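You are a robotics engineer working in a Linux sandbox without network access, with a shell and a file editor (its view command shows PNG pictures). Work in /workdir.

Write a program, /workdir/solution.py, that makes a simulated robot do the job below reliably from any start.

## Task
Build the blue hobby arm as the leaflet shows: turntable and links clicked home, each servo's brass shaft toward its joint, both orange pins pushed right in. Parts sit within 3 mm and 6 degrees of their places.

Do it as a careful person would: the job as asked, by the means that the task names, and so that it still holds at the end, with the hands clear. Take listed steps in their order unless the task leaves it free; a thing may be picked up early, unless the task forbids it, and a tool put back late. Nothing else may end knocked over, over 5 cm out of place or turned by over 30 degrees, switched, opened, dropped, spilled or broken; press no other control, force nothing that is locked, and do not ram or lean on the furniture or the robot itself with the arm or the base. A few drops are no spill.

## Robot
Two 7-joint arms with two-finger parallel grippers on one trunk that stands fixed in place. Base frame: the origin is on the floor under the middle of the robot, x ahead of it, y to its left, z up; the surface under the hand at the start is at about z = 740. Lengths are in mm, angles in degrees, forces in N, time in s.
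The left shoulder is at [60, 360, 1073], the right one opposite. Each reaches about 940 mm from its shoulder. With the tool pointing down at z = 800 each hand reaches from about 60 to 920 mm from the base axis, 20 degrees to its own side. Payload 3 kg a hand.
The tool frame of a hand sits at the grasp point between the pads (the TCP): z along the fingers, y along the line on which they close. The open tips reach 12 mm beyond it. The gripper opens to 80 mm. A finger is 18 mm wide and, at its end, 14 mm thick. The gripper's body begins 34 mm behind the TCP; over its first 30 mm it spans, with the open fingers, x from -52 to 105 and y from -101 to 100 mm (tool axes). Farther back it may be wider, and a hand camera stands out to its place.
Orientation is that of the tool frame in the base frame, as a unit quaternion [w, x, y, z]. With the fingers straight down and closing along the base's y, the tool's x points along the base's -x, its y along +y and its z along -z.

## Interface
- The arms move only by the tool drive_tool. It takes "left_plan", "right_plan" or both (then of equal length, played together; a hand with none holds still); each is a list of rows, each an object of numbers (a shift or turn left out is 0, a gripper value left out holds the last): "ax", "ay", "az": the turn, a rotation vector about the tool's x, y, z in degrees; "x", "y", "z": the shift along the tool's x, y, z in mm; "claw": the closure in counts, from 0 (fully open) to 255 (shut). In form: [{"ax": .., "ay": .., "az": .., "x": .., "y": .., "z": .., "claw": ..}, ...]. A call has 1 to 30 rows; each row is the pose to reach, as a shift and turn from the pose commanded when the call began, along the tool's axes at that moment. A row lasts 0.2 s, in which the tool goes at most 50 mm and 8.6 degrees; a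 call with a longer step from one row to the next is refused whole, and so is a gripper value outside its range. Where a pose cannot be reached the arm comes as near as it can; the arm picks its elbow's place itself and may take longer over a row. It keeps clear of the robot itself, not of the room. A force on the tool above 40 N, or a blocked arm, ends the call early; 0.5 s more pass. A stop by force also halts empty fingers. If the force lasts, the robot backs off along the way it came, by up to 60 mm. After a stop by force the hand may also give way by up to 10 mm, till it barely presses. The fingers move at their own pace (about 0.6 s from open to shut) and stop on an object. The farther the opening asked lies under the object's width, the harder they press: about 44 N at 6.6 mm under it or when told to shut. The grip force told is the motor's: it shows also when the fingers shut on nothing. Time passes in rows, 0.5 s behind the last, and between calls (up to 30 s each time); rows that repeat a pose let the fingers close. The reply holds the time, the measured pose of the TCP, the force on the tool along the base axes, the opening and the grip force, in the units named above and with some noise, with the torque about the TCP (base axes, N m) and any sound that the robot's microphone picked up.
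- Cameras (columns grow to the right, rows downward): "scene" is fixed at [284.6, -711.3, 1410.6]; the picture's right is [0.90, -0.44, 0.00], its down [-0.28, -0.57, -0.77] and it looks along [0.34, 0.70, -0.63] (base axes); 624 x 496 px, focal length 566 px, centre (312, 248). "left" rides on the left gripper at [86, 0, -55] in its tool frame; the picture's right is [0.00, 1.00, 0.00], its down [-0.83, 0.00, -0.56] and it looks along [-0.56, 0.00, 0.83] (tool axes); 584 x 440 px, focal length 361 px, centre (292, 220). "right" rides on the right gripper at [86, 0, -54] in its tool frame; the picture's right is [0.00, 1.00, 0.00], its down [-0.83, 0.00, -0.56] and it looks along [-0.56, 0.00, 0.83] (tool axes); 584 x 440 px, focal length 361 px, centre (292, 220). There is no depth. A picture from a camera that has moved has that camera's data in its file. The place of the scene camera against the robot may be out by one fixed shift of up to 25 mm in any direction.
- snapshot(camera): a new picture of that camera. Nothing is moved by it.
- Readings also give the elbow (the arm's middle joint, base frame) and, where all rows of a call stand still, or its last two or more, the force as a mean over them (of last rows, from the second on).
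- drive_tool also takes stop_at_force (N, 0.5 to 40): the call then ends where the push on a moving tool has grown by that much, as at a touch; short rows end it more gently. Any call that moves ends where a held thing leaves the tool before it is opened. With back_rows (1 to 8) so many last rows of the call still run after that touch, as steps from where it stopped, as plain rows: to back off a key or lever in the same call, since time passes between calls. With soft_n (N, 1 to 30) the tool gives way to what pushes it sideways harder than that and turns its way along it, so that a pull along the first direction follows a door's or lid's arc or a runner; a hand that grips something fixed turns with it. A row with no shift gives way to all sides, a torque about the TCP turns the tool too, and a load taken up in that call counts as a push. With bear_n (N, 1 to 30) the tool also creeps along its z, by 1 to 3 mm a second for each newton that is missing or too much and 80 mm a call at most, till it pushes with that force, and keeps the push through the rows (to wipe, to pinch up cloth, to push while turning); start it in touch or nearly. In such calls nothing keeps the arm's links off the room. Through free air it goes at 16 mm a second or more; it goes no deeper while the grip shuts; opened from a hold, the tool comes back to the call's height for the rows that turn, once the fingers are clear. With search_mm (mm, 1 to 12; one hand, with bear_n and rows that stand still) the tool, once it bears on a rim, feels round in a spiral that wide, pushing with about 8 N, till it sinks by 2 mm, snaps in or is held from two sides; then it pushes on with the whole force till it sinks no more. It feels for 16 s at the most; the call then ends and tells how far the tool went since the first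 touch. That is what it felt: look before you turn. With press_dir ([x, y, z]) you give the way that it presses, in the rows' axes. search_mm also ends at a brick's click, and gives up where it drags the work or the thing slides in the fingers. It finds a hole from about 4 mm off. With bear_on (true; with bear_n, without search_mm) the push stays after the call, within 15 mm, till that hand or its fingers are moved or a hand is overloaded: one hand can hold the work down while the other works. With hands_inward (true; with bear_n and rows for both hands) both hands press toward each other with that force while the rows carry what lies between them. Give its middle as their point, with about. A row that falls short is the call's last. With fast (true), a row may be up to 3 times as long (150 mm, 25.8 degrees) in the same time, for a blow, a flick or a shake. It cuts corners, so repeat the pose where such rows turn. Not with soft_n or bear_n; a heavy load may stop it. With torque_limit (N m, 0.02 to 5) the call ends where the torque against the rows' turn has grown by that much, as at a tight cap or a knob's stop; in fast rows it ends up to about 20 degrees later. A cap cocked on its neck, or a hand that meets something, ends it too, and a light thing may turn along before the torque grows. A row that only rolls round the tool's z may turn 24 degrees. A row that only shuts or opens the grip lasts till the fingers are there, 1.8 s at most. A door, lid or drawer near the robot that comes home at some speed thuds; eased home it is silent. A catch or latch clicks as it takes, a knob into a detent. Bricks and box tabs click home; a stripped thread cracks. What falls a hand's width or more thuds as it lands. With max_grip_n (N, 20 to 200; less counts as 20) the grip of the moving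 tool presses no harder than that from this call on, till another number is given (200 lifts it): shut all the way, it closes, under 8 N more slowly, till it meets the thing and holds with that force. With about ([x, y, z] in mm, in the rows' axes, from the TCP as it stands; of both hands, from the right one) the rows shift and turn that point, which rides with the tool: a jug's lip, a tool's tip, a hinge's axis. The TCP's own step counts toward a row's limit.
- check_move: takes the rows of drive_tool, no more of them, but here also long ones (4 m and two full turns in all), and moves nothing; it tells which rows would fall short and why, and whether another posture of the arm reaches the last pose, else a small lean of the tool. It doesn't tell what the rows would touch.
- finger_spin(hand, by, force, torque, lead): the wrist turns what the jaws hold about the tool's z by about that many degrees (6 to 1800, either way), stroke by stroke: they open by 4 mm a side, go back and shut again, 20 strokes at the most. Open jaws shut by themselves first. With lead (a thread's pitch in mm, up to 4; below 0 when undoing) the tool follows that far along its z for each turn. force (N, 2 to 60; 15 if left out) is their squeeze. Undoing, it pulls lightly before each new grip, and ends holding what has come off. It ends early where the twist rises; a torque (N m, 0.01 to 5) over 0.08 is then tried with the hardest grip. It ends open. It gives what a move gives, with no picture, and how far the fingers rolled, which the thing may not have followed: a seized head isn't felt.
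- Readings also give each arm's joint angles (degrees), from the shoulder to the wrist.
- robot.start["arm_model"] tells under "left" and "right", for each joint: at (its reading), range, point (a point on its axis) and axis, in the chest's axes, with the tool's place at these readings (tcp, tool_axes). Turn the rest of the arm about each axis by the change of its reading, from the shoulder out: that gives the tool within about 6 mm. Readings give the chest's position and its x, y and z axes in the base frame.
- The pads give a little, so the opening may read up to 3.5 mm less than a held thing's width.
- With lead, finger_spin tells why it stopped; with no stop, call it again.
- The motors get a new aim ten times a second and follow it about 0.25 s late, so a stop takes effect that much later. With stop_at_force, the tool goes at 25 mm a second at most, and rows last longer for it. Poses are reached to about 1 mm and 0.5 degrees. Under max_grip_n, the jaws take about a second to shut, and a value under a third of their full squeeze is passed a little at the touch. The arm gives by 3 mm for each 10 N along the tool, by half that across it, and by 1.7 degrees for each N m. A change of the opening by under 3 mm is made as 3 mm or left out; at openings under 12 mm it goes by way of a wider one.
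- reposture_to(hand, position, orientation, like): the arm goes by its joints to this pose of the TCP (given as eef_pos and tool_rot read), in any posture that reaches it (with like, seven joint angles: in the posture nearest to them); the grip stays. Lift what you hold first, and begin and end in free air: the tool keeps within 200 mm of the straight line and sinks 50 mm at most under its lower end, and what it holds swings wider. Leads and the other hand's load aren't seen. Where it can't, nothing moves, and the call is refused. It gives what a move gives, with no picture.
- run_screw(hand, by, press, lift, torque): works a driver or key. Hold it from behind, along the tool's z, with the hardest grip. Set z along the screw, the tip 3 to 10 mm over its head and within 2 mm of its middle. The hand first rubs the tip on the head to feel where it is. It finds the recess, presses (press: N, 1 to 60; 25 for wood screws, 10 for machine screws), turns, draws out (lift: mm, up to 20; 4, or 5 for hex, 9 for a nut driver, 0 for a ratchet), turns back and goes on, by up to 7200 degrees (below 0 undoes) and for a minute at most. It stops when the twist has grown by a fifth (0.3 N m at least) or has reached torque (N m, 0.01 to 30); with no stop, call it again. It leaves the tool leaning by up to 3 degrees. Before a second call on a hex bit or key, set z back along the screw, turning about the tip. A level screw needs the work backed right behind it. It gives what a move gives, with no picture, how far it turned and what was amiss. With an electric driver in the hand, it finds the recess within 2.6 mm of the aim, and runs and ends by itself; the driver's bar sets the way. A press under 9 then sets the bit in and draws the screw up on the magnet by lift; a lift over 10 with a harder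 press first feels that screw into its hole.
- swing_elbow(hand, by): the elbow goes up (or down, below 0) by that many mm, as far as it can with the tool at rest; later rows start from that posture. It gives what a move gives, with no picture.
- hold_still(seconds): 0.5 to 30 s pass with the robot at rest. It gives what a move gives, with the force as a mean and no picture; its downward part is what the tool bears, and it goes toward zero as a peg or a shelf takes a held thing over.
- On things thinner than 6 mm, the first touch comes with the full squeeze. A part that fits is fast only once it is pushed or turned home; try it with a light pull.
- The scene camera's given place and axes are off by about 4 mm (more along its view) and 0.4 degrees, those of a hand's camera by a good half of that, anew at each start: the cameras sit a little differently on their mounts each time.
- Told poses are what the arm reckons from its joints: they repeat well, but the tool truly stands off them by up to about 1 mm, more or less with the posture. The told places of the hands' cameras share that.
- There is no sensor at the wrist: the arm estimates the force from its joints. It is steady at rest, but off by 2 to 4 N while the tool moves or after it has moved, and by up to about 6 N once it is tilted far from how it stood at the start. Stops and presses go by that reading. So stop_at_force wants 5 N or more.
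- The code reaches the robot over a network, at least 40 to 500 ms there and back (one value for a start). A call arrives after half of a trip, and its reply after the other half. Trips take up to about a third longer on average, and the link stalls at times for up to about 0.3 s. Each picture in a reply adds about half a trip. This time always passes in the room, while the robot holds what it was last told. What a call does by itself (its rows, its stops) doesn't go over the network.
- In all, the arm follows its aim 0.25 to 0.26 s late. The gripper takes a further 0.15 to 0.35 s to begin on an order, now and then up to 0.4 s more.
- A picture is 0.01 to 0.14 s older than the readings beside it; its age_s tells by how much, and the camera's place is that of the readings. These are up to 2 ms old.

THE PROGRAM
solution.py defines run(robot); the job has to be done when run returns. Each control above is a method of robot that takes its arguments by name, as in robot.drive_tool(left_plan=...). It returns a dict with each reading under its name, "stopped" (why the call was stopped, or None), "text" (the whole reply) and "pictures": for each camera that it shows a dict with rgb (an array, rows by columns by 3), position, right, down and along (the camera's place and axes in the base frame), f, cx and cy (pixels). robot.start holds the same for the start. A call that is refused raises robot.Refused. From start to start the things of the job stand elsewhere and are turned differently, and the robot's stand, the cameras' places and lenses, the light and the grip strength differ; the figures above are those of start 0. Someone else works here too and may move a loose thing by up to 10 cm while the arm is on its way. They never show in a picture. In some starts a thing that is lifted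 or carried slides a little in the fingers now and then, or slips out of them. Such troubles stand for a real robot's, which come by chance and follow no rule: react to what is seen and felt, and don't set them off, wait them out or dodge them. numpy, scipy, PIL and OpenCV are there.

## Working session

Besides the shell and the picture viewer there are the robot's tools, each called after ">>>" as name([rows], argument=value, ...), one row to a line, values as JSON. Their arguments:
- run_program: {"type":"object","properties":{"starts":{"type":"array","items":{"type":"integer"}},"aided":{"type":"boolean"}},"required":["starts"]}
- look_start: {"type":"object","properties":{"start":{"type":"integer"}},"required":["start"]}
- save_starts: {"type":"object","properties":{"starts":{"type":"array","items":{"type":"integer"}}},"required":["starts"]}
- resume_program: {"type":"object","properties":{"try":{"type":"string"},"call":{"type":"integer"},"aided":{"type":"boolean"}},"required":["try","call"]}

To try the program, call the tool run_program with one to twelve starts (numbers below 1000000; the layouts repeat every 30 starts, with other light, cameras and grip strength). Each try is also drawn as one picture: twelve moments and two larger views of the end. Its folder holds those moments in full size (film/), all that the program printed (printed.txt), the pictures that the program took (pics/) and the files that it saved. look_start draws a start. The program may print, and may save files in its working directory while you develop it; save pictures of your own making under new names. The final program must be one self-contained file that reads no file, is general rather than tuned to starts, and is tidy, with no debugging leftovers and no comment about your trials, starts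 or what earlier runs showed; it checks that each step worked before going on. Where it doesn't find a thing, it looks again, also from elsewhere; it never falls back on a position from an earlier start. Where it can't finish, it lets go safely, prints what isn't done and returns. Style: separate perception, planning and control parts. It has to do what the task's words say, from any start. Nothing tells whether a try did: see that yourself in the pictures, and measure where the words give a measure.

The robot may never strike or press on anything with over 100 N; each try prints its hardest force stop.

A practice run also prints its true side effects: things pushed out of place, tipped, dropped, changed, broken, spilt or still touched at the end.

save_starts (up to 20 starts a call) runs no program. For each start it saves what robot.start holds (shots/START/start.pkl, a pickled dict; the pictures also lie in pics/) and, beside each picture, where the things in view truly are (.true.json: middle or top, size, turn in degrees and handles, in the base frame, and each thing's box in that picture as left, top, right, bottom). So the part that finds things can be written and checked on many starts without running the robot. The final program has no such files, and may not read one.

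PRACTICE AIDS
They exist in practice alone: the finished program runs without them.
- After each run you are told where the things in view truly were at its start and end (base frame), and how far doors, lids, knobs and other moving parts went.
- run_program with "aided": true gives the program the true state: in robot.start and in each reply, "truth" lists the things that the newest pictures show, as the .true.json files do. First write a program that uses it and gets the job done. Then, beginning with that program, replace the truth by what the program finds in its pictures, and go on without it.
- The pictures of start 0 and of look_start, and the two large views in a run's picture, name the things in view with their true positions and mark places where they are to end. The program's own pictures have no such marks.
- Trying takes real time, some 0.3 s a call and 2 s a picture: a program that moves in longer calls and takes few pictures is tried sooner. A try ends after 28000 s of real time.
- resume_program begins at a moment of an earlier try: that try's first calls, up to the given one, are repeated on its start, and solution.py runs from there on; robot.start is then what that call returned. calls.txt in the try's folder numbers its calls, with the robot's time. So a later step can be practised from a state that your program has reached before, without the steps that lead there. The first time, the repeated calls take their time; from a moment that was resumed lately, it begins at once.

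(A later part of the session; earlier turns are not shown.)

```bash
cd /workdir; ls; wc -l src/*.py; cat src/a_head.py src/b_geometry.py src/c_kit.py
```

```text
__pycache__
dev
m.png
m2.png
m3.png
m_scene.png
pics
runs
shots
solution.py
src
start0
    15 src/a_head.py
   292 src/b_geometry.py
   305 src/c_kit.py
   178 src/d_view.py
   125 src/e_fit.py
   264 src/f_search.py
   110 src/ff_scene.py
   242 src/g_arm.py
   299 src/h_plan.py
   109 src/i_machine.py
   436 src/j_build.py
  2375 total
"""Builds the blue hobby arm of the leaflet with a two-armed robot.

The file has five parts: geometry, the kit's shapes, perception, planning and
control. Lengths are in mm, forces in N and angles in degrees unless a name
says otherwise. A pose is a 4 x 4 matrix.
"""
import math
from functools import cached_property, lru_cache

import cv2
import numpy as np
from scipy import ndimage
from scipy.sparse.csgraph import dijkstra
from scipy.spatial import ConvexHull, cKDTree
from scipy.spatial.transform import Rotation


# ============================================================== GEOMETRY

X, Y, Z = np.eye(3)


def unit(v):
    v = np.asarray(v, float)
    return v / np.maximum(np.linalg.norm(v, axis=-1, keepdims=True), 1e-12)


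def pose(rotation=None, position=(0, 0, 0)):
    out = np.eye(4)
    if rotation is not None:
        out[:3, :3] = rotation
    out[:3, 3] = position
    return out


def shift(*offset):
    return pose(None, np.ravel(offset))


def turn(axis, degrees):
    return pose(Rotation.from_rotvec(unit(axis) * math.radians(degrees)).as_matrix())


def inverse(poses):
    out = np.zeros_like(poses)
    back = np.swapaxes(poses[..., :3, :3], -1, -2)
    out[..., :3, :3] = back
    out[..., :3, 3] = -(back @ poses[..., :3, 3:])[..., 0]
    out[..., 3, 3] = 1
    return out


def apply(poses, points):
    """One point or n points, moved by one pose or by each of several."""
    places = poses[..., :3, 3] if points.ndim == 1 else poses[..., None, :3, 3]
    return points @ np.swapaxes(poses[..., :3, :3], -1, -2) + places


def nudged(start, steps, centre):
    """Poses shifted by the first three numbers of a step and turned about a centre by the rest (radians)."""
    spins = Rotation.from_rotvec(steps[..., 3:].reshape(-1, 3)).as_matrix().reshape(steps.shape[:-1] + (3, 3))
    places = centre + steps[..., :3] + (spins @ (start[..., :3, 3] - centre)[..., None])[..., 0]
    out = np.tile(np.eye(4), places.shape[:-1] + (1, 1))
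    out[..., :3, :3], out[..., :3, 3] = spins @ start[..., :3, :3], places
    return out


def step_between(a, b, centre):
    """The step that nudges pose a to pose b."""
    move = b @ inverse(a)
    return np.concatenate([apply(move, centre) - centre, Rotation.from_matrix(move[:3, :3]).as_rotvec()])


def angle_between(a, b):
    """The turn from one pose to another."""
    trace = (a[..., :3, :3] * b[..., :3, :3]).sum((-1, -2))
    return np.degrees(np.arccos(np.clip((trace - 1) / 2, -1, 1)))


def blend(a, b, share):
    """The pose that lies a share of the straight way from a to b."""
    spin = Rotation.from_matrix(a[:3, :3].T @ b[:3, :3]).as_rotvec()
    return pose(a[:3, :3] @ Rotation.from_rotvec(spin * share).as_matrix(),
                a[:3, 3] + (b[:3, 3] - a[:3, 3]) * share)


def spread(points, count):
    """Indices of so many of the points, as far apart as can be."""
    chosen, distance = [0], np.full(len(points), np.inf)
    while len(chosen) < min(count, len(points)):
        distance = np.minimum(distance, np.linalg.norm(points - points[chosen[-1]], axis=1))
        chosen.append(int(distance.argmax()))
    return np.array(chosen)


def circle(radius, count, phase=0.0):
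    angles = (np.arange(count) + phase) * 2 * np.pi / count
    return radius * np.stack([np.cos(angles), np.sin(angles)], 1)


def sphere(count):
    """Evenly spread directions."""
    heights, angles = 1 - (2 * np.arange(count) + 1) / count, np.arange(count) * np.pi * (3 - math.sqrt(5))
    radii = np.sqrt(1 - heights ** 2)
    return np.stack([radii * np.cos(angles), radii * np.sin(angles), heights], 1)


def lifted(outline, height):
    return np.column_stack([outline, np.full(len(outline), float(height))])


class Solid:
    """A convex body between two parallel outlines, with the lines that it shows."""

    def __init__(self, bottom, top, colour, lines=(), barrels=()):
        self.bottom, self.top, self.colour = bottom, top, colour
        self.lines, self.barrels, self.corners = list(lines), list(barrels), np.vstack([bottom, top])
        along = np.roll(bottom, -1, 0) - bottom
        up = unit(np.cross(along[0], along[1]))
        self.normals = np.vstack([unit(np.cross(along, top - bottom)), -up, up])
        self.offsets = (self.normals * np.vstack([bottom, bottom[:1], top[:1]])).sum(1)

    def moved(self, frame):
        return Solid(apply(frame, self.bottom), apply(frame, self.top), self.colour,
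                     [apply(frame, line) for line in self.lines],
                     [(apply(frame, ends), radius) for ends, radius in self.barrels])

    def faces(self):
        count = len(self.bottom)
        sides = [np.array([self.bottom[i], self.bottom[(i + 1) % count],
                           self.top[(i + 1) % count], self.top[i]]) for i in range(count)]
        return sides + [self.bottom, self.top]


def closed(points):
    return np.vstack([points, points[:1]])


def prism(outline, low, high, colour):
    bottom, top = lifted(outline, low), lifted(outline, high)
    lines = [closed(bottom), closed(top)] + [np.array(pair) for pair in zip(bottom, top)]
    return [Solid(bottom, top, colour, lines)]


def box(xs, ys, zs, colour):
    """A box; each extent is a pair of limits or a width about the origin."""
    (x0, x1), (y0, y1), (z0, z1) = [sorted(e) if np.ndim(e) else (-e / 2, e / 2) for e in (xs, ys, zs)]
    return prism(np.array([[x0, y0], [x1, y0], [x1, y1], [x0, y1]], float), z0, z1, colour)


def rim(radius, height):
    return closed(lifted(circle(radius, 72), height))


def rod(radius, low, high, colour, tip_radius=None, sides=16):
    tip = radius if tip_radius is None else tip_radius
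    barrels = [(np.array([low * Z, high * Z]), radius)] if tip_radius is None else []
    return [Solid(lifted(circle(radius, sides), low), lifted(circle(tip, sides), high), colour,
                  [rim(radius, low), rim(tip, high)], barrels)]


def tube(inner, outer, low, high, colour, sides=16):
    near, far = circle(inner / math.cos(math.pi / sides), sides), circle(outer, sides)
    outlines = [np.array([near[i - 1], far[i - 1], far[i], near[i]]) for i in range(sides)]
    solids = [Solid(lifted(outline, low), lifted(outline, high), colour) for outline in outlines]
    solids[0].lines = [rim(radius, height) for radius in (inner, outer) for height in (low, high)]
    solids[0].barrels = [(np.array([low * Z, high * Z]), outer)]
    return solids


def walls(outer_x, outer_y, inner_x, inner_y, zs, colour):
    """The four walls of a socket."""
    ox, oy, ix, iy = [e if np.ndim(e) else (-e / 2, e / 2) for e in (outer_x, outer_y, inner_x, inner_y)]
    return (box((ox[0], ix[0]), oy, zs, colour) + box((ix[1], ox[1]), oy, zs, colour)
            + box(ix, (oy[0], iy[0]), zs, colour) + box(ix, (iy[1], oy[1]), zs, colour))


def placed(frame, solids):
    return [solid.moved(frame) for solid in solids]


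UPRIGHT = pose(np.array([X, Z, -Y]).T)


def plate(outline, ys, colour):
    """A plate between two values of y, from its outline in x and z."""
    return placed(UPRIGHT, prism(np.array(outline, float), -max(ys), -min(ys), colour))


def cheek(width, low, centre, ys, colour, hole_colour):
    """An upright plate with a round top and a pin hole in its middle."""
    arc = circle(width / 2, 24)[:13] + (0, centre)
    body = plate(np.vstack([[(-width / 2, low), (width / 2, low)], arc]), ys, colour)
    hole = placed(shift(0, 0, centre) @ UPRIGHT, rod(4.4, -max(ys) - 0.02, -min(ys) + 0.02, hole_colour, sides=8))
    body[0].lines, hole[0].barrels = body[0].lines[:4], []
    return body + hole


class Shape:
    """A rigid thing: a union of convex solids."""

    def __init__(self, solids):
        self.solids = solids
        self.normals = np.vstack([s.normals for s in solids]).astype(np.float32)
        self.offsets = np.concatenate([s.offsets for s in solids]).astype(np.float32)
        self.firsts = np.cumsum([0] + [len(s.offsets) for s in solids[:-1]])
        self.corners = np.vstack([s.corners for s in solids])
        self.low, self.high = self.corners.min(0), self.corners.max(0)
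        self.centre = (self.low + self.high) / 2
        self.radius = np.linalg.norm(self.corners - self.centre, axis=1).max()
        self.segments = np.vstack([np.stack([line[:-1], line[1:]], 1) for s in solids for line in s.lines])
        self.barrels = [barrel for s in solids for barrel in s.barrels]

    def depths(self, points):
        """How far each point lies outside each solid (below 0: inside)."""
        above = points.astype(np.float32) @ self.normals.T - self.offsets
        return np.maximum.reduceat(above, self.firsts, axis=1)

    def depth(self, points):
        return self.depths(points).min(1)

    def gap(self, points, limit):
        """Like depth, but no more than the limit, which makes it much faster."""
        out = np.full(points.shape[:-1], limit, np.float32)
        near = ((points > self.low - limit) & (points < self.high + limit)).all(-1)
        close = points[near]
        if len(close):
            batches = np.array_split(close, len(close) // 20000 + 1)
            out[near] = np.minimum(np.concatenate([self.depth(batch) for batch in batches]), limit)
        return out

    def hits(self, eye, points, shrink=0.0):
        """Where the rays from the eye first enter the shape, as shares of the
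        way to the points (inf: nowhere), and which solid they enter."""
        gap = self.offsets - np.float32(shrink) - self.normals @ eye.astype(np.float32)
        rate = (points - eye).astype(np.float32) @ self.normals.T
        rate[np.abs(rate) < 1e-6] = 1e-6
        share = gap / rate
        enter = np.maximum.reduceat(np.where(rate < 0, share, np.float32(0)), self.firsts, axis=1)
        leave = np.minimum.reduceat(np.where(rate > 0, share, np.float32(np.inf)), self.firsts, axis=1)
        enter[enter >= leave] = np.inf
        return enter.min(1), enter.argmin(1)

    @cached_property
    def crease_marks(self):
        """Points about 1.5 mm apart on the real creases: segment numbers and shares."""
        lengths = np.linalg.norm(self.segments[:, 1] - self.segments[:, 0], axis=1)
        ends = np.cumsum(lengths)
        at = np.arange(0.75, ends[-1], 1.5)
        index = np.searchsorted(ends, at)
        share = 1 - (ends[index] - at) / lengths[index]
        points, tangents = self.on_segments(index, share)
        side = unit(np.cross(tangents, [0.53, 0.31, 0.79]))
        around = circle(0.45, 24, 0.5)
        probes = points[:, None] + around[:, :1] * side[:, None] + around[:, 1:] * np.cross(tangents, side)[:, None]
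        depths = np.vstack([self.depths(part) for part in np.array_split(probes.reshape(-1, 3), 24)])
        inside = (depths.min(1) < 0).reshape(-1, 24)
        colours = np.array([s.colour for s in self.solids])[depths.argmin(1)].reshape(-1, 24)
        filled = inside.sum(1)
        two_colours = np.where(inside, colours, -1).max(1) != np.where(inside, colours, 99).min(1)
        real = (filled < 23) & ((np.abs(filled - 12) > 1) | two_colours)
        for i, j in sorted(cKDTree(points).query_pairs(0.8)):
            if real[i] and abs(tangents[i] @ tangents[j]) > 0.9:
                real[j] = False
        return index[real], share[real]

    def on_segments(self, index, share):
        start, end = self.segments[index, 0], self.segments[index, 1]
        return start + (end - start) * share[:, None], unit(end - start)

    @cached_property
    def creases(self):
        return self.on_segments(*self.crease_marks)

    def contours(self, eye):
        """Points and tangents of the lines along which round walls turn away from the eye."""
        points, tangents = [np.zeros((0, 3))], [np.zeros((0, 3))]
        for (start, end), radius in self.barrels:
            axis = unit(end - start)
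            out = eye - start - axis * ((eye - start) @ axis)
            near = min(radius / max(np.linalg.norm(out), 1e-6), 1.0)
            count = int(np.linalg.norm(end - start) / 1.5 + 0.25)
            spine = start + (end - start) * ((np.arange(count) + 0.5) / max(count, 1))[:, None]
            for sign in (-1, 1):
                side = near * unit(out) + sign * math.sqrt(1 - near ** 2) * np.cross(axis, unit(out))
                points.append(spine + radius * side)
                tangents.append(np.tile(axis, (count, 1)))
        return np.vstack(points), np.vstack(tangents)

    def skin(self, spacing):
        """Points on the outer surface, about so far apart, with normals and colours."""
        points, normals, colours = [], [], []
        for solid in self.solids:
            for face, normal in zip(solid.faces(), solid.normals):
                u = unit(face[1] - face[0])
                axes = np.array([u, np.cross(normal, u)])
                flat = (face - face[0]) @ axes.T
                ticks = [lo + (hi - lo) * (np.arange(n) + 0.5) / n for lo, hi in zip(flat.min(0), flat.max(0))
                         for n in [max(1, round((hi - lo) / spacing))]]
                grid = face[0] + np.stack(np.meshgrid(*ticks), -1).reshape(-1, 2) @ axes
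                grid = grid[(grid @ solid.normals.T - solid.offsets).max(1) < 1e-3]
                points.append(grid)
                normals.append(np.tile(normal, (len(grid), 1)))
                colours.append(np.full(len(grid), solid.colour))
        points, normals, colours = np.vstack(points), np.vstack(normals), np.concatenate(colours)
        outer = self.depth(points + 0.2 * normals) > 0
        return points[outer], normals[outer], colours[outer]


# ================================================= THE KIT AND THE HANDS
# In a part's own frame z is up, x is the way that the finished arm points and
# y runs along the pins. A pin's own z runs from its head to its tip.

TABLE = 740.0
WOOD, BLUE, NAVY, BLACK, ORANGE, GREY, WHITE, BRASS, METAL, OTHER = range(10)


class Kind:
    """A sort of thing. A site is a place for the pads: (middle, closing axis, width, cost)."""

    def __init__(self, name, solids, sites=(), turns=1, reversible=False, upright=False):
        self.name, self.shape, self.sites, self.upright = name, Shape(solids), sites, upright
        self.half_turns = [shift(self.shape.centre) @ turn(axis, 180) @ shift(-self.shape.centre) for axis in (X, Y, Z)]
        self.symmetries = np.array([side @ turn(Z, 360 * i / turns) for i in range(turns)
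                                    for side in [np.eye(4)] + self.half_turns[:reversible]])

    @cached_property
    def skin(self):
        return self.shape.skin(max(2.5, self.shape.radius / 25))

    @cached_property
    def patches(self):
        """Some points of the skin for each of its colours."""
        colours = self.skin[2]
        groups = [np.flatnonzero(colours == colour) for colour in set(colours) - {OTHER}]
        chosen = np.concatenate([group[spread(self.skin[0][group], 250)] for group in groups])
        return [part[chosen] for part in self.skin]

    @cached_property
    def probes(self):
        """A few points just off the skin."""
        points, normals, _ = self.skin
        return (points + 0.5 * normals)[spread(points, 48)]

    @cached_property
    def mass_centre(self):
        inner = np.random.default_rng(0).uniform(self.shape.low, self.shape.high, (20000, 3))
        return inner[self.shape.depth(inner) < 0].mean(0)

    def laid(self, ups):
        """Poses on a level top at z = 0 with these directions up, less those that are alike."""
        kept = []
        for up, apart in ups:
            if all((self.symmetries[:, :3, :3] @ up @ old).max() < math.cos(math.radians(min(apart, spacing)))
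                   for old, spacing in kept):
                kept.append((up, apart))
        turned = [pose(Rotation.align_vectors([Z], [up])[0].as_matrix()) for up, _ in kept]
        return np.array([shift(0, 0, -apply(rest, self.shape.corners)[:, 2].min()) @ rest for rest in turned])

    @cached_property
    def rests(self):
        """The poses in which it lies still on a level top, and first the one in which it is used."""
        centre, ups = self.mass_centre, [(Z, 6)]
        faces = np.unique(ConvexHull(self.shape.corners).equations.round(3), axis=0)
        for face in faces[np.argsort(-(faces[:, :3] @ centre + faces[:, 3]))]:
            foot = centre - face[:3] * (face[:3] @ centre + face[3])
            if (faces[:, :3] @ foot + faces[:, 3]).max() < 0.02 and not self.upright:
                ups.append((unit(-face[:3]), 14))
        return self.laid(ups)

    @cached_property
    def firm_rests(self):
        """The rests from which it does not tip easily."""
        firm = []
        for rest in self.rests:
            corners, centre = apply(rest, self.shape.corners), apply(rest, self.mass_centre)
            feet = corners[corners[:, 2] < 0.4, None, :2] + circle(0.1, 4)
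            edges = ConvexHull(feet.reshape(-1, 2)).equations
            firm.append(-(edges[:, :2] @ centre[:2] + edges[:, 2]).max() > 0.2 * centre[2])
        return self.rests[firm]

    @cached_property
    def leanings(self):
        """Poses in which it may lean on something."""
        return self.laid([(up, 9) for up in sphere(60 + round(1.5 * self.shape.radius))])

    def apart(self, a, b):
        """How far the shape's corners lie apart at the most, between a pose and each of some others."""
        corners = self.shape.low + (self.shape.high - self.shape.low) * np.array(list(np.ndindex(2, 2, 2)))
        moved = apply(b, corners)[..., None, :, :] - apply(a @ self.symmetries, corners)
        return np.linalg.norm(moved, axis=-1).max(-1).min(-1)


class Thing:
    """One thing of a kind, at a pose."""

    def __init__(self, kind, where):
        self.kind, self.pose = kind, where

    @property
    def body(self):
        return self.kind.shape, self.pose

    @property
    def centre(self):
        return apply(self.pose, self.kind.shape.centre)

    @property
    def probes(self):
        return apply(self.pose, self.kind.probes)


def base_solids():
    solids = rod(45.9, 0, 4.2, BLUE, sides=32) + tube(14.6, 17.4, 4, 10.9, BLUE)
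    post = box((23.05, 33.3), 11.8, (4, 19.9), BLUE) + box((29.7, 33.3), 11.8, (19.9, 23.8), BLUE)
    for angle in (45, 135, 225, 315):
        solids += placed(turn(Z, angle), post)
    for x in (-39, 39):
        solids += placed(shift(x, 0, 0), rod(3.8, 4, 6.8, METAL, sides=8))
    return solids


def clevis(floor):
    """Two cheeks with the socket for a link's tenon between them."""
    solids = []
    for side in (-1, 1):
        solids += cheek(31.7, floor, floor + 30, (side * 7.47, side * 12.88), BLUE, OTHER)
        solids += box((side * 10.47, side * 15.85), 14.94, (floor, floor + 17.85), BLUE)
    return solids


def tenon():
    body, hole = cheek(19.85, 0.6, 30, (-6.9, 6.9), BLUE, OTHER)
    return [body, hole]


def slotted(length, slot, width):
    """A beam along z with a slot through it."""
    solids = box(width, 13.8, (0, slot[0]), BLUE)
    for side in (-1, 1):
        solids += box((side * 2.28, side * width / 2), 13.8, slot, BLUE)
    return solids + (box(width, 13.8, (slot[1], length), BLUE) if length > slot[1] else [])


def turntable_solids():
    return (rod(41.8, 0.2, 5.8, BLUE, sides=32) + placed(shift(0, -15.82, 0), clevis(5.9))
            + walls(26.8, (-3, 38.25), 21.05, (0.38, 35.4), (5.8, 14.75), BLUE))


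def upper_arm_solids():
    head = (box(31.7, 25.76, (79.05, 88), BLUE) + clevis(88) + box(18.6, (12.88, 42.8), (95.1, 98), BLUE)
            + walls(18.6, (12.88, 42.8), 13.05, (16.03, 39.98), (98, 106.85), BLUE))
    beam = placed(shift(3.1, 0, 40) @ turn(Y, 27.85), slotted(50, (11.9, 50), 16.65))
    return tenon() + beam + placed(shift(28, 0, 0), head)


def forearm_solids():
    beam = placed(shift(5, 0, 31.05) @ turn(Y, 90), slotted(65.1, (12.9, 57), 15.75))
    wrist = (box(18.35, 16.55, (21.2, 25), BLUE) + walls(18.35, 16.55, 12.9, 10.9, (25, 39), BLUE)
             + box((9.17, 25.45), 16.55, (21.2, 32.95), BLUE))
    return tenon() + beam + placed(shift(79.27, 0, 0), wrist)


def finger_socket(floor, colour):
    return (walls(15.4, 15.4, 9.93, 9.93, (floor, floor + 10), colour)
            + box((7.7, 16.9), 13.7, (floor, floor + 10), colour))


def palm_solids():
    solids = (box(12, 10, (1.5, 14.4), BLUE) + box((-7.9, 10.7), 17.9, (14.4, 18.9), BLUE)
              + box((10.7, 26.45), 23.5, (11.8, 18.9), BLUE) + box((10.65, 35.45), 59.75, (8.1, 11.8), BLUE)
              + box((-6.85, 15.8), 11.3, (18.9, 36.3), NAVY) + box((-4, 13), 9.3, (35.5, 36.35), WHITE))
    for y in (-22, 22):
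        solids += placed(shift(18.55, y, 0), finger_socket(11.8, BLUE))
    return solids


def finger_solids():
    return (box(9, 9, (1.5, 10.1), BLUE) + box((-6.7, 16.75), 12.6, (10.1, 25.3), BLUE)
            + box((16.75, 47.7), 3.7, (10.1, 25.3), BLUE))


def servo_solids(size, label, shaft, colour):
    """A servo with its label on top and its brass shaft toward -y."""
    (width, length, height), (level, radius, out) = size, shaft
    boss = rod(2 * radius, length / 2, length / 2 + 1.2, colour, sides=8)
    return (box(width, length, (0, height), colour) + box(*label, (height - 1, height + 0.05), WHITE)
            + placed(shift(0, 0, level) @ UPRIGHT, boss + rod(radius, length / 2 + 1.2, out, BRASS, sides=8)))


def pin_solids():
    return (prism(circle(7.97 / math.cos(math.pi / 8), 8, 0.5), -16, 0, ORANGE)
            + rod(3.95, 0, 23.2, ORANGE, sides=8) + rod(3.95, 23.2, 25, ORANGE, tip_radius=2.5, sides=8))


def link_stand_solids():
    solids = box(320, 56, (0, 5), GREY) + box((42, 56), 14, (5, 26), GREY) + box((134, 147), 17, (5, 13), GREY)
    for x, top in ((-132.5, 23), (-30, 21)):
        solids += placed(shift(x, 0, 0), walls(27, 21, 21, 15, (5, top), GREY))
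    return solids + placed(shift(122, 0, 0), walls(18.6, 16.8, 13, 11, (5, 15), GREY))


def finger_stand_solids():
    return box(62, 84, (0, 5), GREY) + [solid for y in (-24, 24)
                                        for solid in placed(shift(-15, y, 0), finger_socket(5, GREY))]


def leaflet_solids():
    """A sheet that leans back, toward +y, over its foot plate."""
    wedge = plate([(0, 0), (193, 0), (135, 265)], (-210, 210), WHITE)[0]
    (foot, back, top), (far_foot, far_back, far_top) = wedge.bottom, wedge.top
    wedge.lines = [np.array([back, foot, top, far_top, far_foot, far_back]), np.array([foot, far_foot])]
    return placed(turn(Z, 90), [wedge])


LEAFLET = Kind("leaflet", leaflet_solids(), upright=True)
BASE = Kind("base", base_solids(), turns=2, upright=True)
LINK_STAND = Kind("link stand", link_stand_solids(), upright=True)
FINGER_STAND = Kind("finger stand", finger_stand_solids(), upright=True)
MOTOR = Kind("base motor",
             rod(13.95, 0.5, 18.4, METAL) + rod(4.3, 18.4, 20.4, METAL, sides=8) + rod(2.45, 20.4, 29.6, BRASS, sides=8),
             [((0, 0, 18), Y, 28, 0), ((0, 0, 13), Y, 28, 1)], turns=24)
RING = Kind("ring bearing",
            tube(22, 24, 0, 9.9, METAL) + tube(24, 26.9, 0, 9.9, BLACK) + tube(26.9, 28.85, 0, 9.9, METAL),
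            [((0, 0, 11), Y, 58, 0)], turns=24, reversible=True)
TURNTABLE = Kind("turntable", turntable_solids(),
                 [((0, -15.8, 36), Y, 26, 0), ((0, -15.8, 42), Y, 26, 0.3), ((0, -15.8, 20), X, 32, 1)])
LARGE_SERVO = Kind("large servo", servo_solids((19.5, 33.5, 39.7), (14.1, (-10, 13.9)), (29.8, 2.8, 19), BLACK),
                   [((0, 2, 29), X, 20, 0), ((0, 0, 20), X, 20, 0.5), ((0, 0, 14), Y, 34, 2), ((0, 0, 20), Z, 40, 2)])
SMALL_SERVO = Kind("small servo", servo_solids((11.65, 22.75, 23.4), (8.5, (-6.1, 10.1)), (17.5, 1.75, 13.9), NAVY),
                   [((0, 1, 20.5), X, 12, 0), ((0, 0, 12), X, 12, 1), ((0, 0, 11.7), Z, 24, 2), ((0, -1, 14), Y, 26, 3)])
ACROSS_BEAM = turn(Y, 27.85)[:3, 0]
UPPER_ARM = Kind("upper arm", upper_arm_solids(),
                 [((x, 0, z), Y, 14, 0) for x, z in ((10, 53), (13.5, 60), (17, 66))]
                 + [((x, 0, z), ACROSS_BEAM, 17, 0.5) for x, z in ((10, 53), (15, 62))]
                 + [((28, 0, z), Y, 26, 0.5) for z in (85, 120)] + [((28, 0, z), X, 32, 1) for z in (90, 112)]
                 + [((0, 0, z), axis, width, 1) for z in (10, 24) for axis, width in ((Y, 14), (X, 20))]
                 + [((28, 34, 101), X, 19, 2), ((28, 34, 101), Z, 12, 2), ((28, 15, 101), Y, 56, 2)])
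FOREARM = Kind("forearm", forearm_solids(),
               [((x, 0, 32), Y, 14, x / 40) for x in (16, 27, 40, 55)] + [((x, 0, 29), Y, 17, 2.5) for x in (79, 96)]
               + [((x, 0, 31), Z, 16, x / 40) for x in (23, 35, 47, 58)]
               + [((79, 0, 30.1), Z, 18, 2.5), ((99, 0, 27), Z, 12, 3), ((0, 0, 10), X, 20, 1), ((0, 0, 14), Y, 14, 1)])
PALM = Kind("gripper palm", palm_solids(),
            [((2, 0, 33), Y, 11.6, 0), ((4.5, 0, 32), X, 23, 0.5), ((22, 0, 17), Y, 60, 1.5)]
            + [((23, y, 17), X, 25, 2.5) for y in (-24, 24)] + [((22, y, 15), Z, 14, 2.5) for y in (-24, 24)])
FINGER = Kind("gripper finger", finger_solids(),
              [((10, 0, 21), Y, 13, 0), ((0, 0, 19), Y, 13, 0.3), ((38, 0, 18), Y, 4, 3), ((20.5, 0, 19), X, 55, 3),
               ((30, 0, 17.7), Z, 15.5, 2), ((41, 0, 17.7), Z, 15.5, 2.5), ((15, 0, 17.7), Z, 15.5, 2)])
PIN = Kind("joint pin", pin_solids(), [((0, 0, -10), Y, 16, 0), ((-4, 0, -10), Y, 16, 0.2)], turns=8)


class Step:
    """A step of the leaflet: a part goes along its way into a seat on an earlier part, which it passes closely for
    the depth. The jaws can take it to within the shortfall; the fingertips push on the button."""

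    def __init__(self, kind, parent, seat, depth, button, clicks=False, way=-Z, shortfall=0.0):
        self.kind, self.parent, self.seat, self.depth, self.clicks = kind, parent, seat, depth, clicks
        self.button, self.way, self.shortfall = np.array(button, float), way, shortfall


ALONG_Y = turn(X, -90)
STEPS = [Step(MOTOR, BASE, shift(0, 0, 5), 8, (0, 0, 29.6)),
         Step(RING, BASE, shift(0, 0, 20), 4, (0, 25, 10)),
         Step(TURNTABLE, BASE, shift(0, 0, 30), 5, (0, -10, 52), clicks=True),
         Step(LARGE_SERVO, TURNTABLE, shift(0, 17.9, 6), 18, (0, 3, 40)),
         Step(UPPER_ARM, TURNTABLE, shift(0, -15.82, 6), 46, (28, 0, 134), clicks=True),
         Step(PIN, TURNTABLE, shift(0, -28.8, 36) @ ALONG_Y, 25, (0, 0, -16), way=Z, shortfall=6),
         Step(FOREARM, UPPER_ARM, shift(28, 0, 88), 46, (27, 0, 38.9), clicks=True),
         Step(PIN, UPPER_ARM, shift(28, -13, 118) @ ALONG_Y, 25, (0, 0, -16), way=Z, shortfall=6),
         Step(SMALL_SERVO, UPPER_ARM, shift(28, 28, 99.3), 20, (0, 3, 23.4)),
         Step(PALM, FOREARM, shift(79.27, 0, 25), 14, (2, 0, 36.3)),
         Step(FINGER, PALM, shift(18.55, 22, 12), 10, (0, 0, 25.3)),
         Step(FINGER, PALM, shift(18.55, -22, 12), 10, (0, 0, 25.3))]

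PAD_MIDDLE = 2.6


def jaw_solids(opening):
    knee = np.array([(8, -6), (10, -34), (26, -34), (26, -22), (14.5, -4)]) + (opening / 2, 0)
    jaw = (box(17.6, (opening / 2, opening / 2 + 14), (-6.5, 11.7), OTHER)
           + placed(turn(Z, 90), plate(knee, (-10.5, 10.5), OTHER)))
    return jaw + placed(turn(Z, 180), jaw)


def body_solids():
    """The gripper's body with its box, its camera and the wrist behind it."""
    return (plate([(-32, -95), (32, -95), (21, -34), (-21, -34)], (-102, 102), OTHER)
            + box(70, 204, (-155, -95), OTHER) + rod(48, -262, -100, OTHER, sides=8)
            + box((-52, -20), 36, (-82, -44), OTHER) + box((20, 80), 14, (-98, -70), OTHER)
            + plate([(74, -65), (86, -85), (114, -69), (101, -46)], (-15, 15), OTHER))


@lru_cache(None)
def jaw_shape(opening):
    return Shape(jaw_solids(opening))


@lru_cache(None)
def hand_shape(opening):
    return Shape(jaw_solids(opening) + body_solids())


@lru_cache(None)
def hand_points(opening):
    """Points on a hand, and the room that each of them needs."""
    jaws, body = jaw_shape(opening), Shape(body_solids())
    tips = np.vstack([jaws.corners, jaws.skin(4.5)[0]])
    front, back = np.vstack([body.corners, body.creases[0][::5], body.skin(9)[0]]), body.skin(22)[0]
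    front, back = front[front[:, 2] > -62], np.vstack([body.corners, body.creases[0][::12], back])
    back = back[back[:, 2] <= -62]
    room = np.concatenate([np.full(len(part), need) for part, need in ((tips, 1.2), (front, 4), (back, 8))])
    return np.vstack([tips, front, back]).astype(np.float32), room
```

```bash
cd /workdir; cat src/g_arm.py src/i_machine.py
```

```text
# ============================================================== PLANNING

HANDS = ("left", "right")
SIDE = {"left": 1, "right": -1}
DOWNWARD = np.diag([-1.0, 1.0, -1.0])


def other(hand):
    return "left" if hand == "right" else "right"


class Arm:
    """The kinematics of one arm. Joint angles are in radians."""

    BALL_RADII = np.array([95, 85, 75, 75, 75, 70, 65, 65, 65, 62, 55, 55, 52], float)

    def __init__(self, start, hand):
        model, chest = start["arm_model"][hand], np.array(start["chest position"])
        self.hand = hand
        self.home = np.radians(model["at"])
        self.low, self.high = np.radians(model["range"]).T
        self.high[5] = min(self.high[5], math.radians(140))
        self.points, self.axes = np.array(model["point"]) + chest, unit(model["axis"])
        self.tool = pose(Rotation.from_matrix(np.array(model["tool_axes"]).T).as_matrix(), model["tcp"] + chest)
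        self.skews = np.cross(np.eye(3), self.axes[:, None])
        self.samples, self.sample_tools = self.sample_postures()
        self.index = cKDTree(self.features(self.sample_tools))

    def forward(self, joints):
        """The tool's poses, and a point and the axis of every joint."""
        turns = np.atleast_2d(joints) - self.home
        count = len(turns)
        spin, place = np.broadcast_to(np.eye(3), (count, 3, 3)), np.zeros((count, 3))
        points, axes = np.empty((count, 7, 3)), np.empty((count, 7, 3))
        for i, skew in enumerate(self.skews):
            points[:, i], axes[:, i] = spin @ self.points[i] + place, spin @ self.axes[i]
            angle = turns[:, i, None, None]
            spin = spin @ (np.eye(3) + np.sin(angle) * skew + (1 - np.cos(angle)) * (skew @ skew))
            place = points[:, i] - spin @ self.points[i]
        moves = np.tile(np.eye(4), (count, 1, 1))
        moves[:, :3, :3], moves[:, :3, 3] = spin, place
        return moves @ self.tool, points, axes

    def balls(self, joints):
        """The centres of balls that cover the links up to the wrist."""
        tools, points, axes = self.forward(joints)
        shoulder, upper, elbow, wrist = points[:, 0], points[:, 2], points[:, 3], points[:, 5]
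        centres = [shoulder - 170 * Z, shoulder]
        centres += [shoulder + share * (upper - shoulder) for share in (0.4, 0.8)]
        centres += [elbow + share * (wrist - elbow) for share in (0, 0.2, 0.4, 0.6, 0.8, 1)]
        centres += [wrist + side * axes[:, 5] for side in (-65, 65)]
        return np.stack(centres + [(wrist + tools[:, :3, 3] - 207 * tools[:, :3, 2]) / 2], 1)

    def sample_postures(self):
        """Postures with the elbow up and the hand over the table, as seeds for solve."""
        reach = np.radians([[-95, -60, -75, 30, -150, -25, 0], [95, 85, 75, 165, 150, 130, 0]])
        joints = np.random.default_rng(0).uniform(*reach, (60000, 7))
        tools = self.forward(joints)[0]
        inside = ((tools[:, :3, 3] > (200, -700, TABLE - 40)) & (tools[:, :3, 3] < (1000, 700, TABLE + 520))).all(1)
        keep = inside & (tools[:, 2, 2] < 0.6)
        return joints[keep], tools[keep]

    @staticmethod
    def features(tools):
        return np.hstack([tools[:, :3, 3] / 250, tools[:, :3, 2]])

    def strain(self, joints):
        """How awkward postures are: near a limit, stretched out or with the elbow swung out."""
        share = (2 * joints - self.low - self.high) / (self.high - self.low)
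        stretch = np.maximum(math.radians(60) - joints[..., 3], 0)
        return 1.5 * (share ** 8).sum(-1) + 0.3 * joints[..., 2] ** 2 + 0.08 * joints[..., 4] ** 2 + 3 * stretch ** 2

    def solve(self, goals, seeds, ease=True, margin=6):
        """Joint angles that reach the goals, and whether they do."""
        joints = np.broadcast_to(seeds, (len(goals), 7)).copy()
        low, high = self.low + math.radians(margin), self.high - math.radians(margin)
        for rounds_left in range(26 if ease else 12, -1, -1):
            tools, points, axes = self.forward(joints)
            spin = Rotation.from_matrix(goals[:, :3, :3] @ np.swapaxes(tools[:, :3, :3], 1, 2)).as_rotvec()
            error = np.hstack([(goals[:, :3, 3] - tools[:, :3, 3]) / 300, spin])
            size = np.linalg.norm(error, axis=1)
            if not rounds_left:
                return joints, size < 0.003
            error *= np.minimum(1, 0.5 / (size + 1e-9))[:, None]
            rates = np.concatenate([np.cross(axes, tools[:, None, :3, 3] - points) / 300, axes], 2)
            pull = np.zeros_like(joints)
            if ease and rounds_left > 5:
                pull = -0.5 * ((2 * joints - low - high) / (high - low)) ** 7 - joints * (0, 0, 0.12, 0, 0.03, 0, 0)
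            jacobian = np.swapaxes(rates, 1, 2)
            wanted = error[..., None] - jacobian @ pull[..., None]
            step = pull + (rates @ np.linalg.solve(jacobian @ rates + 3e-4 * np.eye(6), wanted))[..., 0]
            joints = np.clip(joints + step, low, high)

    def postures(self, goals, near, count=2):
        """Several tries at each goal: joint angles (goals x tries x 7) and costs (inf: not reached)."""
        nearest = self.index.query(self.features(goals), count)[1]
        seeds, tools = self.samples[nearest], self.sample_tools[nearest]
        across = np.swapaxes(tools[..., :3, :2], -1, -2) @ goals[:, None, :3, :1]
        roll = np.arctan2(across[..., 1, 0], across[..., 0, 0]) * np.sign(self.axes[6] @ self.tool[:3, 2])
        middle = (self.low[6] + self.high[6]) / 2
        seeds[..., 6] = (roll - middle + np.pi) % (2 * np.pi) + middle - np.pi
        seeds = np.concatenate([seeds, np.tile(near, (len(goals), 1, 1))], 1)
        joints, reached = self.solve(np.repeat(goals, count + 1, 0), seeds.reshape(-1, 7))
        cost = np.where(reached, self.strain(joints) + 0.04 * np.abs(joints - near).sum(1), np.inf)
        return joints.reshape(len(goals), -1, 7), cost.reshape(len(goals), -1)


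class Space:
    """All that a hand has to keep clear of: the table, shaped things, clutter and balls."""

    def __init__(self, bodies, clutter=None, balls=()):
        self.bodies, self.clutter, self.balls = bodies, clutter, balls

    def plus(self, *bodies):
        return Space(self.bodies + list(bodies), self.clutter, self.balls)

    def beside(self, arm, joints, opening):
        """This space with an arm standing in it."""
        tool, balls = arm.forward(joints)[0][0], zip(arm.balls(joints)[0], Arm.BALL_RADII)
        return Space(self.bodies + [(hand_shape(round(opening)), tool)], self.clutter, [*self.balls, *balls])

    def gaps(self, frames, points, limit):
        """How far the points, carried by each of the frames, are from anything."""
        middle = (points.min(0) + points.max(0)) / 2
        reach = np.linalg.norm(points - middle, axis=1).max() + limit
        centres = apply(frames, middle[None])[:, 0]
        placed_points = apply(frames.astype(np.float32), points)
        gaps = np.minimum(placed_points[..., 2] - TABLE, limit)
        if self.clutter:
            gaps = np.minimum(gaps, self.clutter.gap(placed_points))
        for shape, where in self.bodies:
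            local = apply(inverse(where), centres)
            near = np.linalg.norm(local - np.clip(local, shape.low, shape.high), axis=1) < reach
            if near.any():
                local = apply((inverse(where) @ frames[near]).astype(np.float32), points)
                gaps[near] = np.minimum(gaps[near], shape.gap(local, limit))
        for centre, radius in self.balls:
            near = np.linalg.norm(centres - centre, axis=1) < reach + radius
            gaps[near] = np.minimum(gaps[near], np.linalg.norm(placed_points[near] - centre, axis=2) - radius)
        return gaps

    def hidden(self, eye, points):
        """Which of the points the eye cannot see."""
        hidden, ways = np.zeros(len(points), bool), unit(points - eye)
        for shape, where in self.bodies:
            if np.linalg.norm(np.cross(apply(where, shape.centre) - eye, ways), axis=1).min() < shape.radius:
                hidden |= shape.hits(apply(inverse(where), eye), apply(inverse(where), points))[0] < 1
        return hidden

    def hand_room(self, tools, opening, enough=8):
        """The spare room round a hand at each pose; below 0 it touches something."""
        points, needs = hand_points(round(opening))
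        batches = np.array_split(tools, len(tools) // 150 + 1)
        return np.concatenate([(self.gaps(batch, points, enough + 8) - needs).min(1) for batch in batches])

    def part_room(self, poses, kind, enough=8):
        points = np.vstack([kind.skin[0][::3], kind.shape.creases[0][::3]]).astype(np.float32)
        return self.gaps(poses, points, enough).min(1)

    def arm_room(self, arm, joints):
        centres = arm.balls(joints)[:, 4:].reshape(-1, 3).astype(np.float32)
        gaps = self.gaps(np.eye(4)[None], centres, 110)[0].reshape(-1, len(Arm.BALL_RADII) - 4)
        return (gaps - Arm.BALL_RADII[4:]).min(1) - 10


class Mover:
    """Plans the moves of one arm, with its opening and its load, through a space."""

    def __init__(self, arm, space, joints, opening, load=None):
        self.arm, self.space, self.joints, self.opening, self.load = arm, space, joints, opening, load

    def room(self, tools, enough=14):
        room = self.space.hand_room(tools, self.opening, enough)
        if self.load:
            room = np.minimum(room, self.space.part_room(tools @ self.load.pose, self.load.kind, enough))
        return room

    def postures(self, goals):
        """The best posture at each goal that keeps the arm clear, and its cost."""
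        joints, costs = self.arm.postures(goals, self.joints)
        reached = np.isfinite(costs)
        if reached.any():
            costs[reached] += np.where(self.space.arm_room(self.arm, joints[reached]) < 0, np.inf, 0)
        best = np.arange(len(goals)), costs.argmin(1)
        return joints[best], costs[best]

    def is_free(self, start, end):
        """Whether the joints can turn straight from one posture to another. Close to its
        ends, the way needs no more room than they have."""
        length = np.abs(end - start) @ (700, 700, 550, 550, 330, 300, 130)
        shares = np.linspace(0, 1, int(length / 22) + 3)
        joints = start + (end - start) * shares[:, None]
        room = np.minimum(self.room(self.arm.forward(joints)[0]), self.space.arm_room(self.arm, joints) + 10)
        allowed = np.minimum(room[0] + 0.05 * length * shares, room[-1] + 0.05 * length * (1 - shares)) - 0.5
        return bool((room >= np.minimum(allowed, 12)).all())

    def by_ways(self, joints):
        """Postures near one with the hand raised or drawn back."""
        tool = self.arm.forward(joints)[0][0]
        back = unit(self.arm.points[0] - tool[:3, 3]) * (1, 1, 0)
        offsets = [70 * Z, 150 * Z, 240 * Z + 60 * back, 100 * Z + 140 * back, 40 * Z - 80 * tool[:3, 2],
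                   280 * Z + 200 * back]
        goals = np.array([shift(offset) @ tool for offset in offsets])
        found, reached = self.arm.solve(goals, joints, margin=2)
        return [*found[reached], np.concatenate([self.arm.home[:4], joints[4:]]),
                np.concatenate([self.arm.home[:6], joints[6:]])]

    def path(self, goal):
        """Postures that lead to the goal through free air, or None."""
        if self.is_free(self.joints, goal):
            return [goal]
        vias = np.array(self.by_ways(self.joints) + self.by_ways(goal) + [self.arm.home])
        clear = (self.room(self.arm.forward(vias)[0]) > 12) & (self.space.arm_room(self.arm, vias) > 2)
        nodes = np.vstack([self.joints, goal, vias[clear]])
        lengths = np.abs(nodes[:, None] - nodes) @ (2, 2, 1, 1.5, 0.5, 0.5, 0.3) + 0.5
        lengths[0, 1] = lengths[1, 0] = np.inf
        checked = set()
        while True:
            before = dijkstra(lengths, indices=0, return_predecessors=True)[1]
            if before[1] < 0:
                return None
            route = [1]
            while route[0]:
                route.insert(0, before[route[0]])
            for a, b in zip(route, route[1:]):
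                if (a, b) not in checked and not self.is_free(nodes[a], nodes[b]):
                    lengths[a, b] = lengths[b, a] = np.inf
                    break
                checked.add((a, b))
            else:
                return list(nodes[route[1:]])

    def stages(self, start, end):
        """The way between two postures, cut so that the tool goes nearly straight in each stage."""
        track = self.arm.forward(np.linspace(start, end, 17))[0][:, :3, 3]
        aside = np.linalg.norm(track - np.linspace(track[0], track[-1], 17), axis=1).max()
        if aside < 110 and track[:, 2].min() > min(track[0, 2], track[-1, 2]) - 30:
            return [end]
        middle = (start + end) / 2
        return self.stages(start, middle) + self.stages(middle, end)


# =============================================================== CONTROL


class Trouble(Exception):
    """Something did not go as planned."""


def rows_to(start, goal, pace, ending):
    """The rows that lead straight from one pose to another, slowly over so many mm at the end."""
    move = inverse(start) @ goal
    step = np.concatenate([move[:3, 3], Rotation.from_matrix(move[:3, :3]).as_rotvec(degrees=True)])
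    length = max(np.linalg.norm(step[:3]), 2.5 * np.linalg.norm(step[3:]), 0.01)
    ending = min(ending, length)
    marks = [*np.linspace(0, length - ending, math.ceil((length - ending) / pace) + 1)[1:],
             *np.linspace(length - ending, length, math.ceil(ending / 1.5) + 1)[1:], length, length]
    return [dict(zip(("x", "y", "z", "ax", "ay", "az"), (step * mark / length).tolist())) for mark in marks]


class Machine:
    """The robot's arms, jaws and cameras, with poses as the rigs correct them."""

    def __init__(self, robot):
        self.robot, self.readings = robot, dict(robot.start)
        self.arms = {hand: Arm(robot.start, hand) for hand in HANDS}
        self.rigs = {hand: Rig(inverse(self.told_tool(hand)) @ told_camera(robot.start["pictures"][hand]))
                     for hand in HANDS}
        self.landings = {hand: [] for hand in HANDS}

    def call(self, control, **arguments):
        try:
            reply = getattr(self.robot, control)(**arguments)
        except self.robot.Refused as refusal:
            raise Trouble(f"the robot refused a move: {refusal}") from None
        self.readings.update(reply)
        return reply

    def told_tool(self, hand):
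        turned = Rotation.from_quat(np.roll(self.readings[hand + "_tool_rot"], -1))
        return pose(turned.as_matrix(), self.readings[hand + "_eef_pos"])

    def tool(self, hand):
        return self.rigs[hand].true_tool(self.told_tool(hand))

    def joints(self, hand):
        return np.radians(self.readings[hand + "_joint angles"])

    def opening(self, hand):
        return float(np.clip(self.readings[hand + "_grip_width"], 0, 80))

    def force(self, hand):
        return np.array(self.readings[hand + "_ft_force"])

    def picture(self, hand):
        return self.call("snapshot", camera=hand)["pictures"][hand]

    def drive(self, hand, rows, **how):
        return self.call("drive_tool", **{hand + "_plan": rows}, **how)

    def set_opening(self, hand, opening):
        self.drive(hand, [{"claw": round(255 * (1 - opening / 80))}] * 2)

    def glide(self, hand, goal, pace=12, ending=0, **how):
        """Moves the tool straight to a nearby pose. The arm lands a little beside its aim, each time
        otherwise, so the move starts from where the last few landings put it on average."""
        start, landings = self.tool(hand), self.landings[hand]
        if landings:
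            start[:3, 3] = np.mean(landings, 0)
        stopped = self.drive(hand, rows_to(start, goal, pace, ending), **how)["stopped"]
        moved = [] if stopped else [landing + (goal - start)[:3, 3] for landing in landings[-3:]]
        self.landings[hand] = moved + [self.tool(hand)[:3, 3]]

    def feel(self, hand, goal, force=7, ending=14):
        """Glides gently, and stops at a touch; returns how far short of the goal the tool is."""
        self.glide(hand, goal, 5, ending, stop_at_force=force)
        return np.linalg.norm((self.tool(hand) - goal)[:3, 3])

    def push(self, hand, way, limit):
        """Pushes along a direction, step by step and with no force to the side, till something snaps in or the
        force is at its limit; then goes back. Returns whether it snapped."""
        unloaded, axes, gone, snapped = self.force(hand), self.tool(hand)[:3, :3], np.zeros(3), False
        while not snapped and gone @ way < limit:
            felt = self.force(hand) - unloaded
            if -felt @ way > limit:
                break
            step = (1.8 if -felt @ way < 9 else 1) * way + np.clip(0.3 * (felt - felt @ way * way), -0.7, 0.7)
            reply = self.drive(hand, [dict(zip("xyz", (step @ axes).tolist()))] * 3)
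            gone, snapped = gone + step, "snap" in reply["text"]
            if reply["stopped"]:
                return snapped
        self.drive(hand, rows_to(np.eye(4), shift(-gone @ axes), 4, 0))
        return snapped

    def travel(self, mover, tool, joints):
        """Takes an arm through free air to a pose, in the posture nearest to these joints."""
        arm, hand = mover.arm, mover.arm.hand
        path = mover.path(arm.solve(tool[None], joints, ease=False, margin=3)[0][0])
        if path is None:
            raise Trouble(f"the {hand} arm has no free way")
        stages = [stage for start, end in zip([mover.joints] + path, path) for stage in mover.stages(start, end)]
        goals = [*arm.forward(np.array(stages))[0][:-1], shift(self.rigs[hand].offset) @ tool]
        self.landings[hand] = []
        for goal, posture in zip(goals, stages):
            turned = np.roll(Rotation.from_matrix(goal[:3, :3]).as_quat(), 1)
            reply = self.call("reposture_to", hand=hand, position=goal[:3, 3].tolist(), orientation=turned.tolist(),
                              like=np.degrees(posture).tolist())
            if reply["stopped"]:
                raise Trouble(f"the {hand} arm stopped: {reply['stopped']}")
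```

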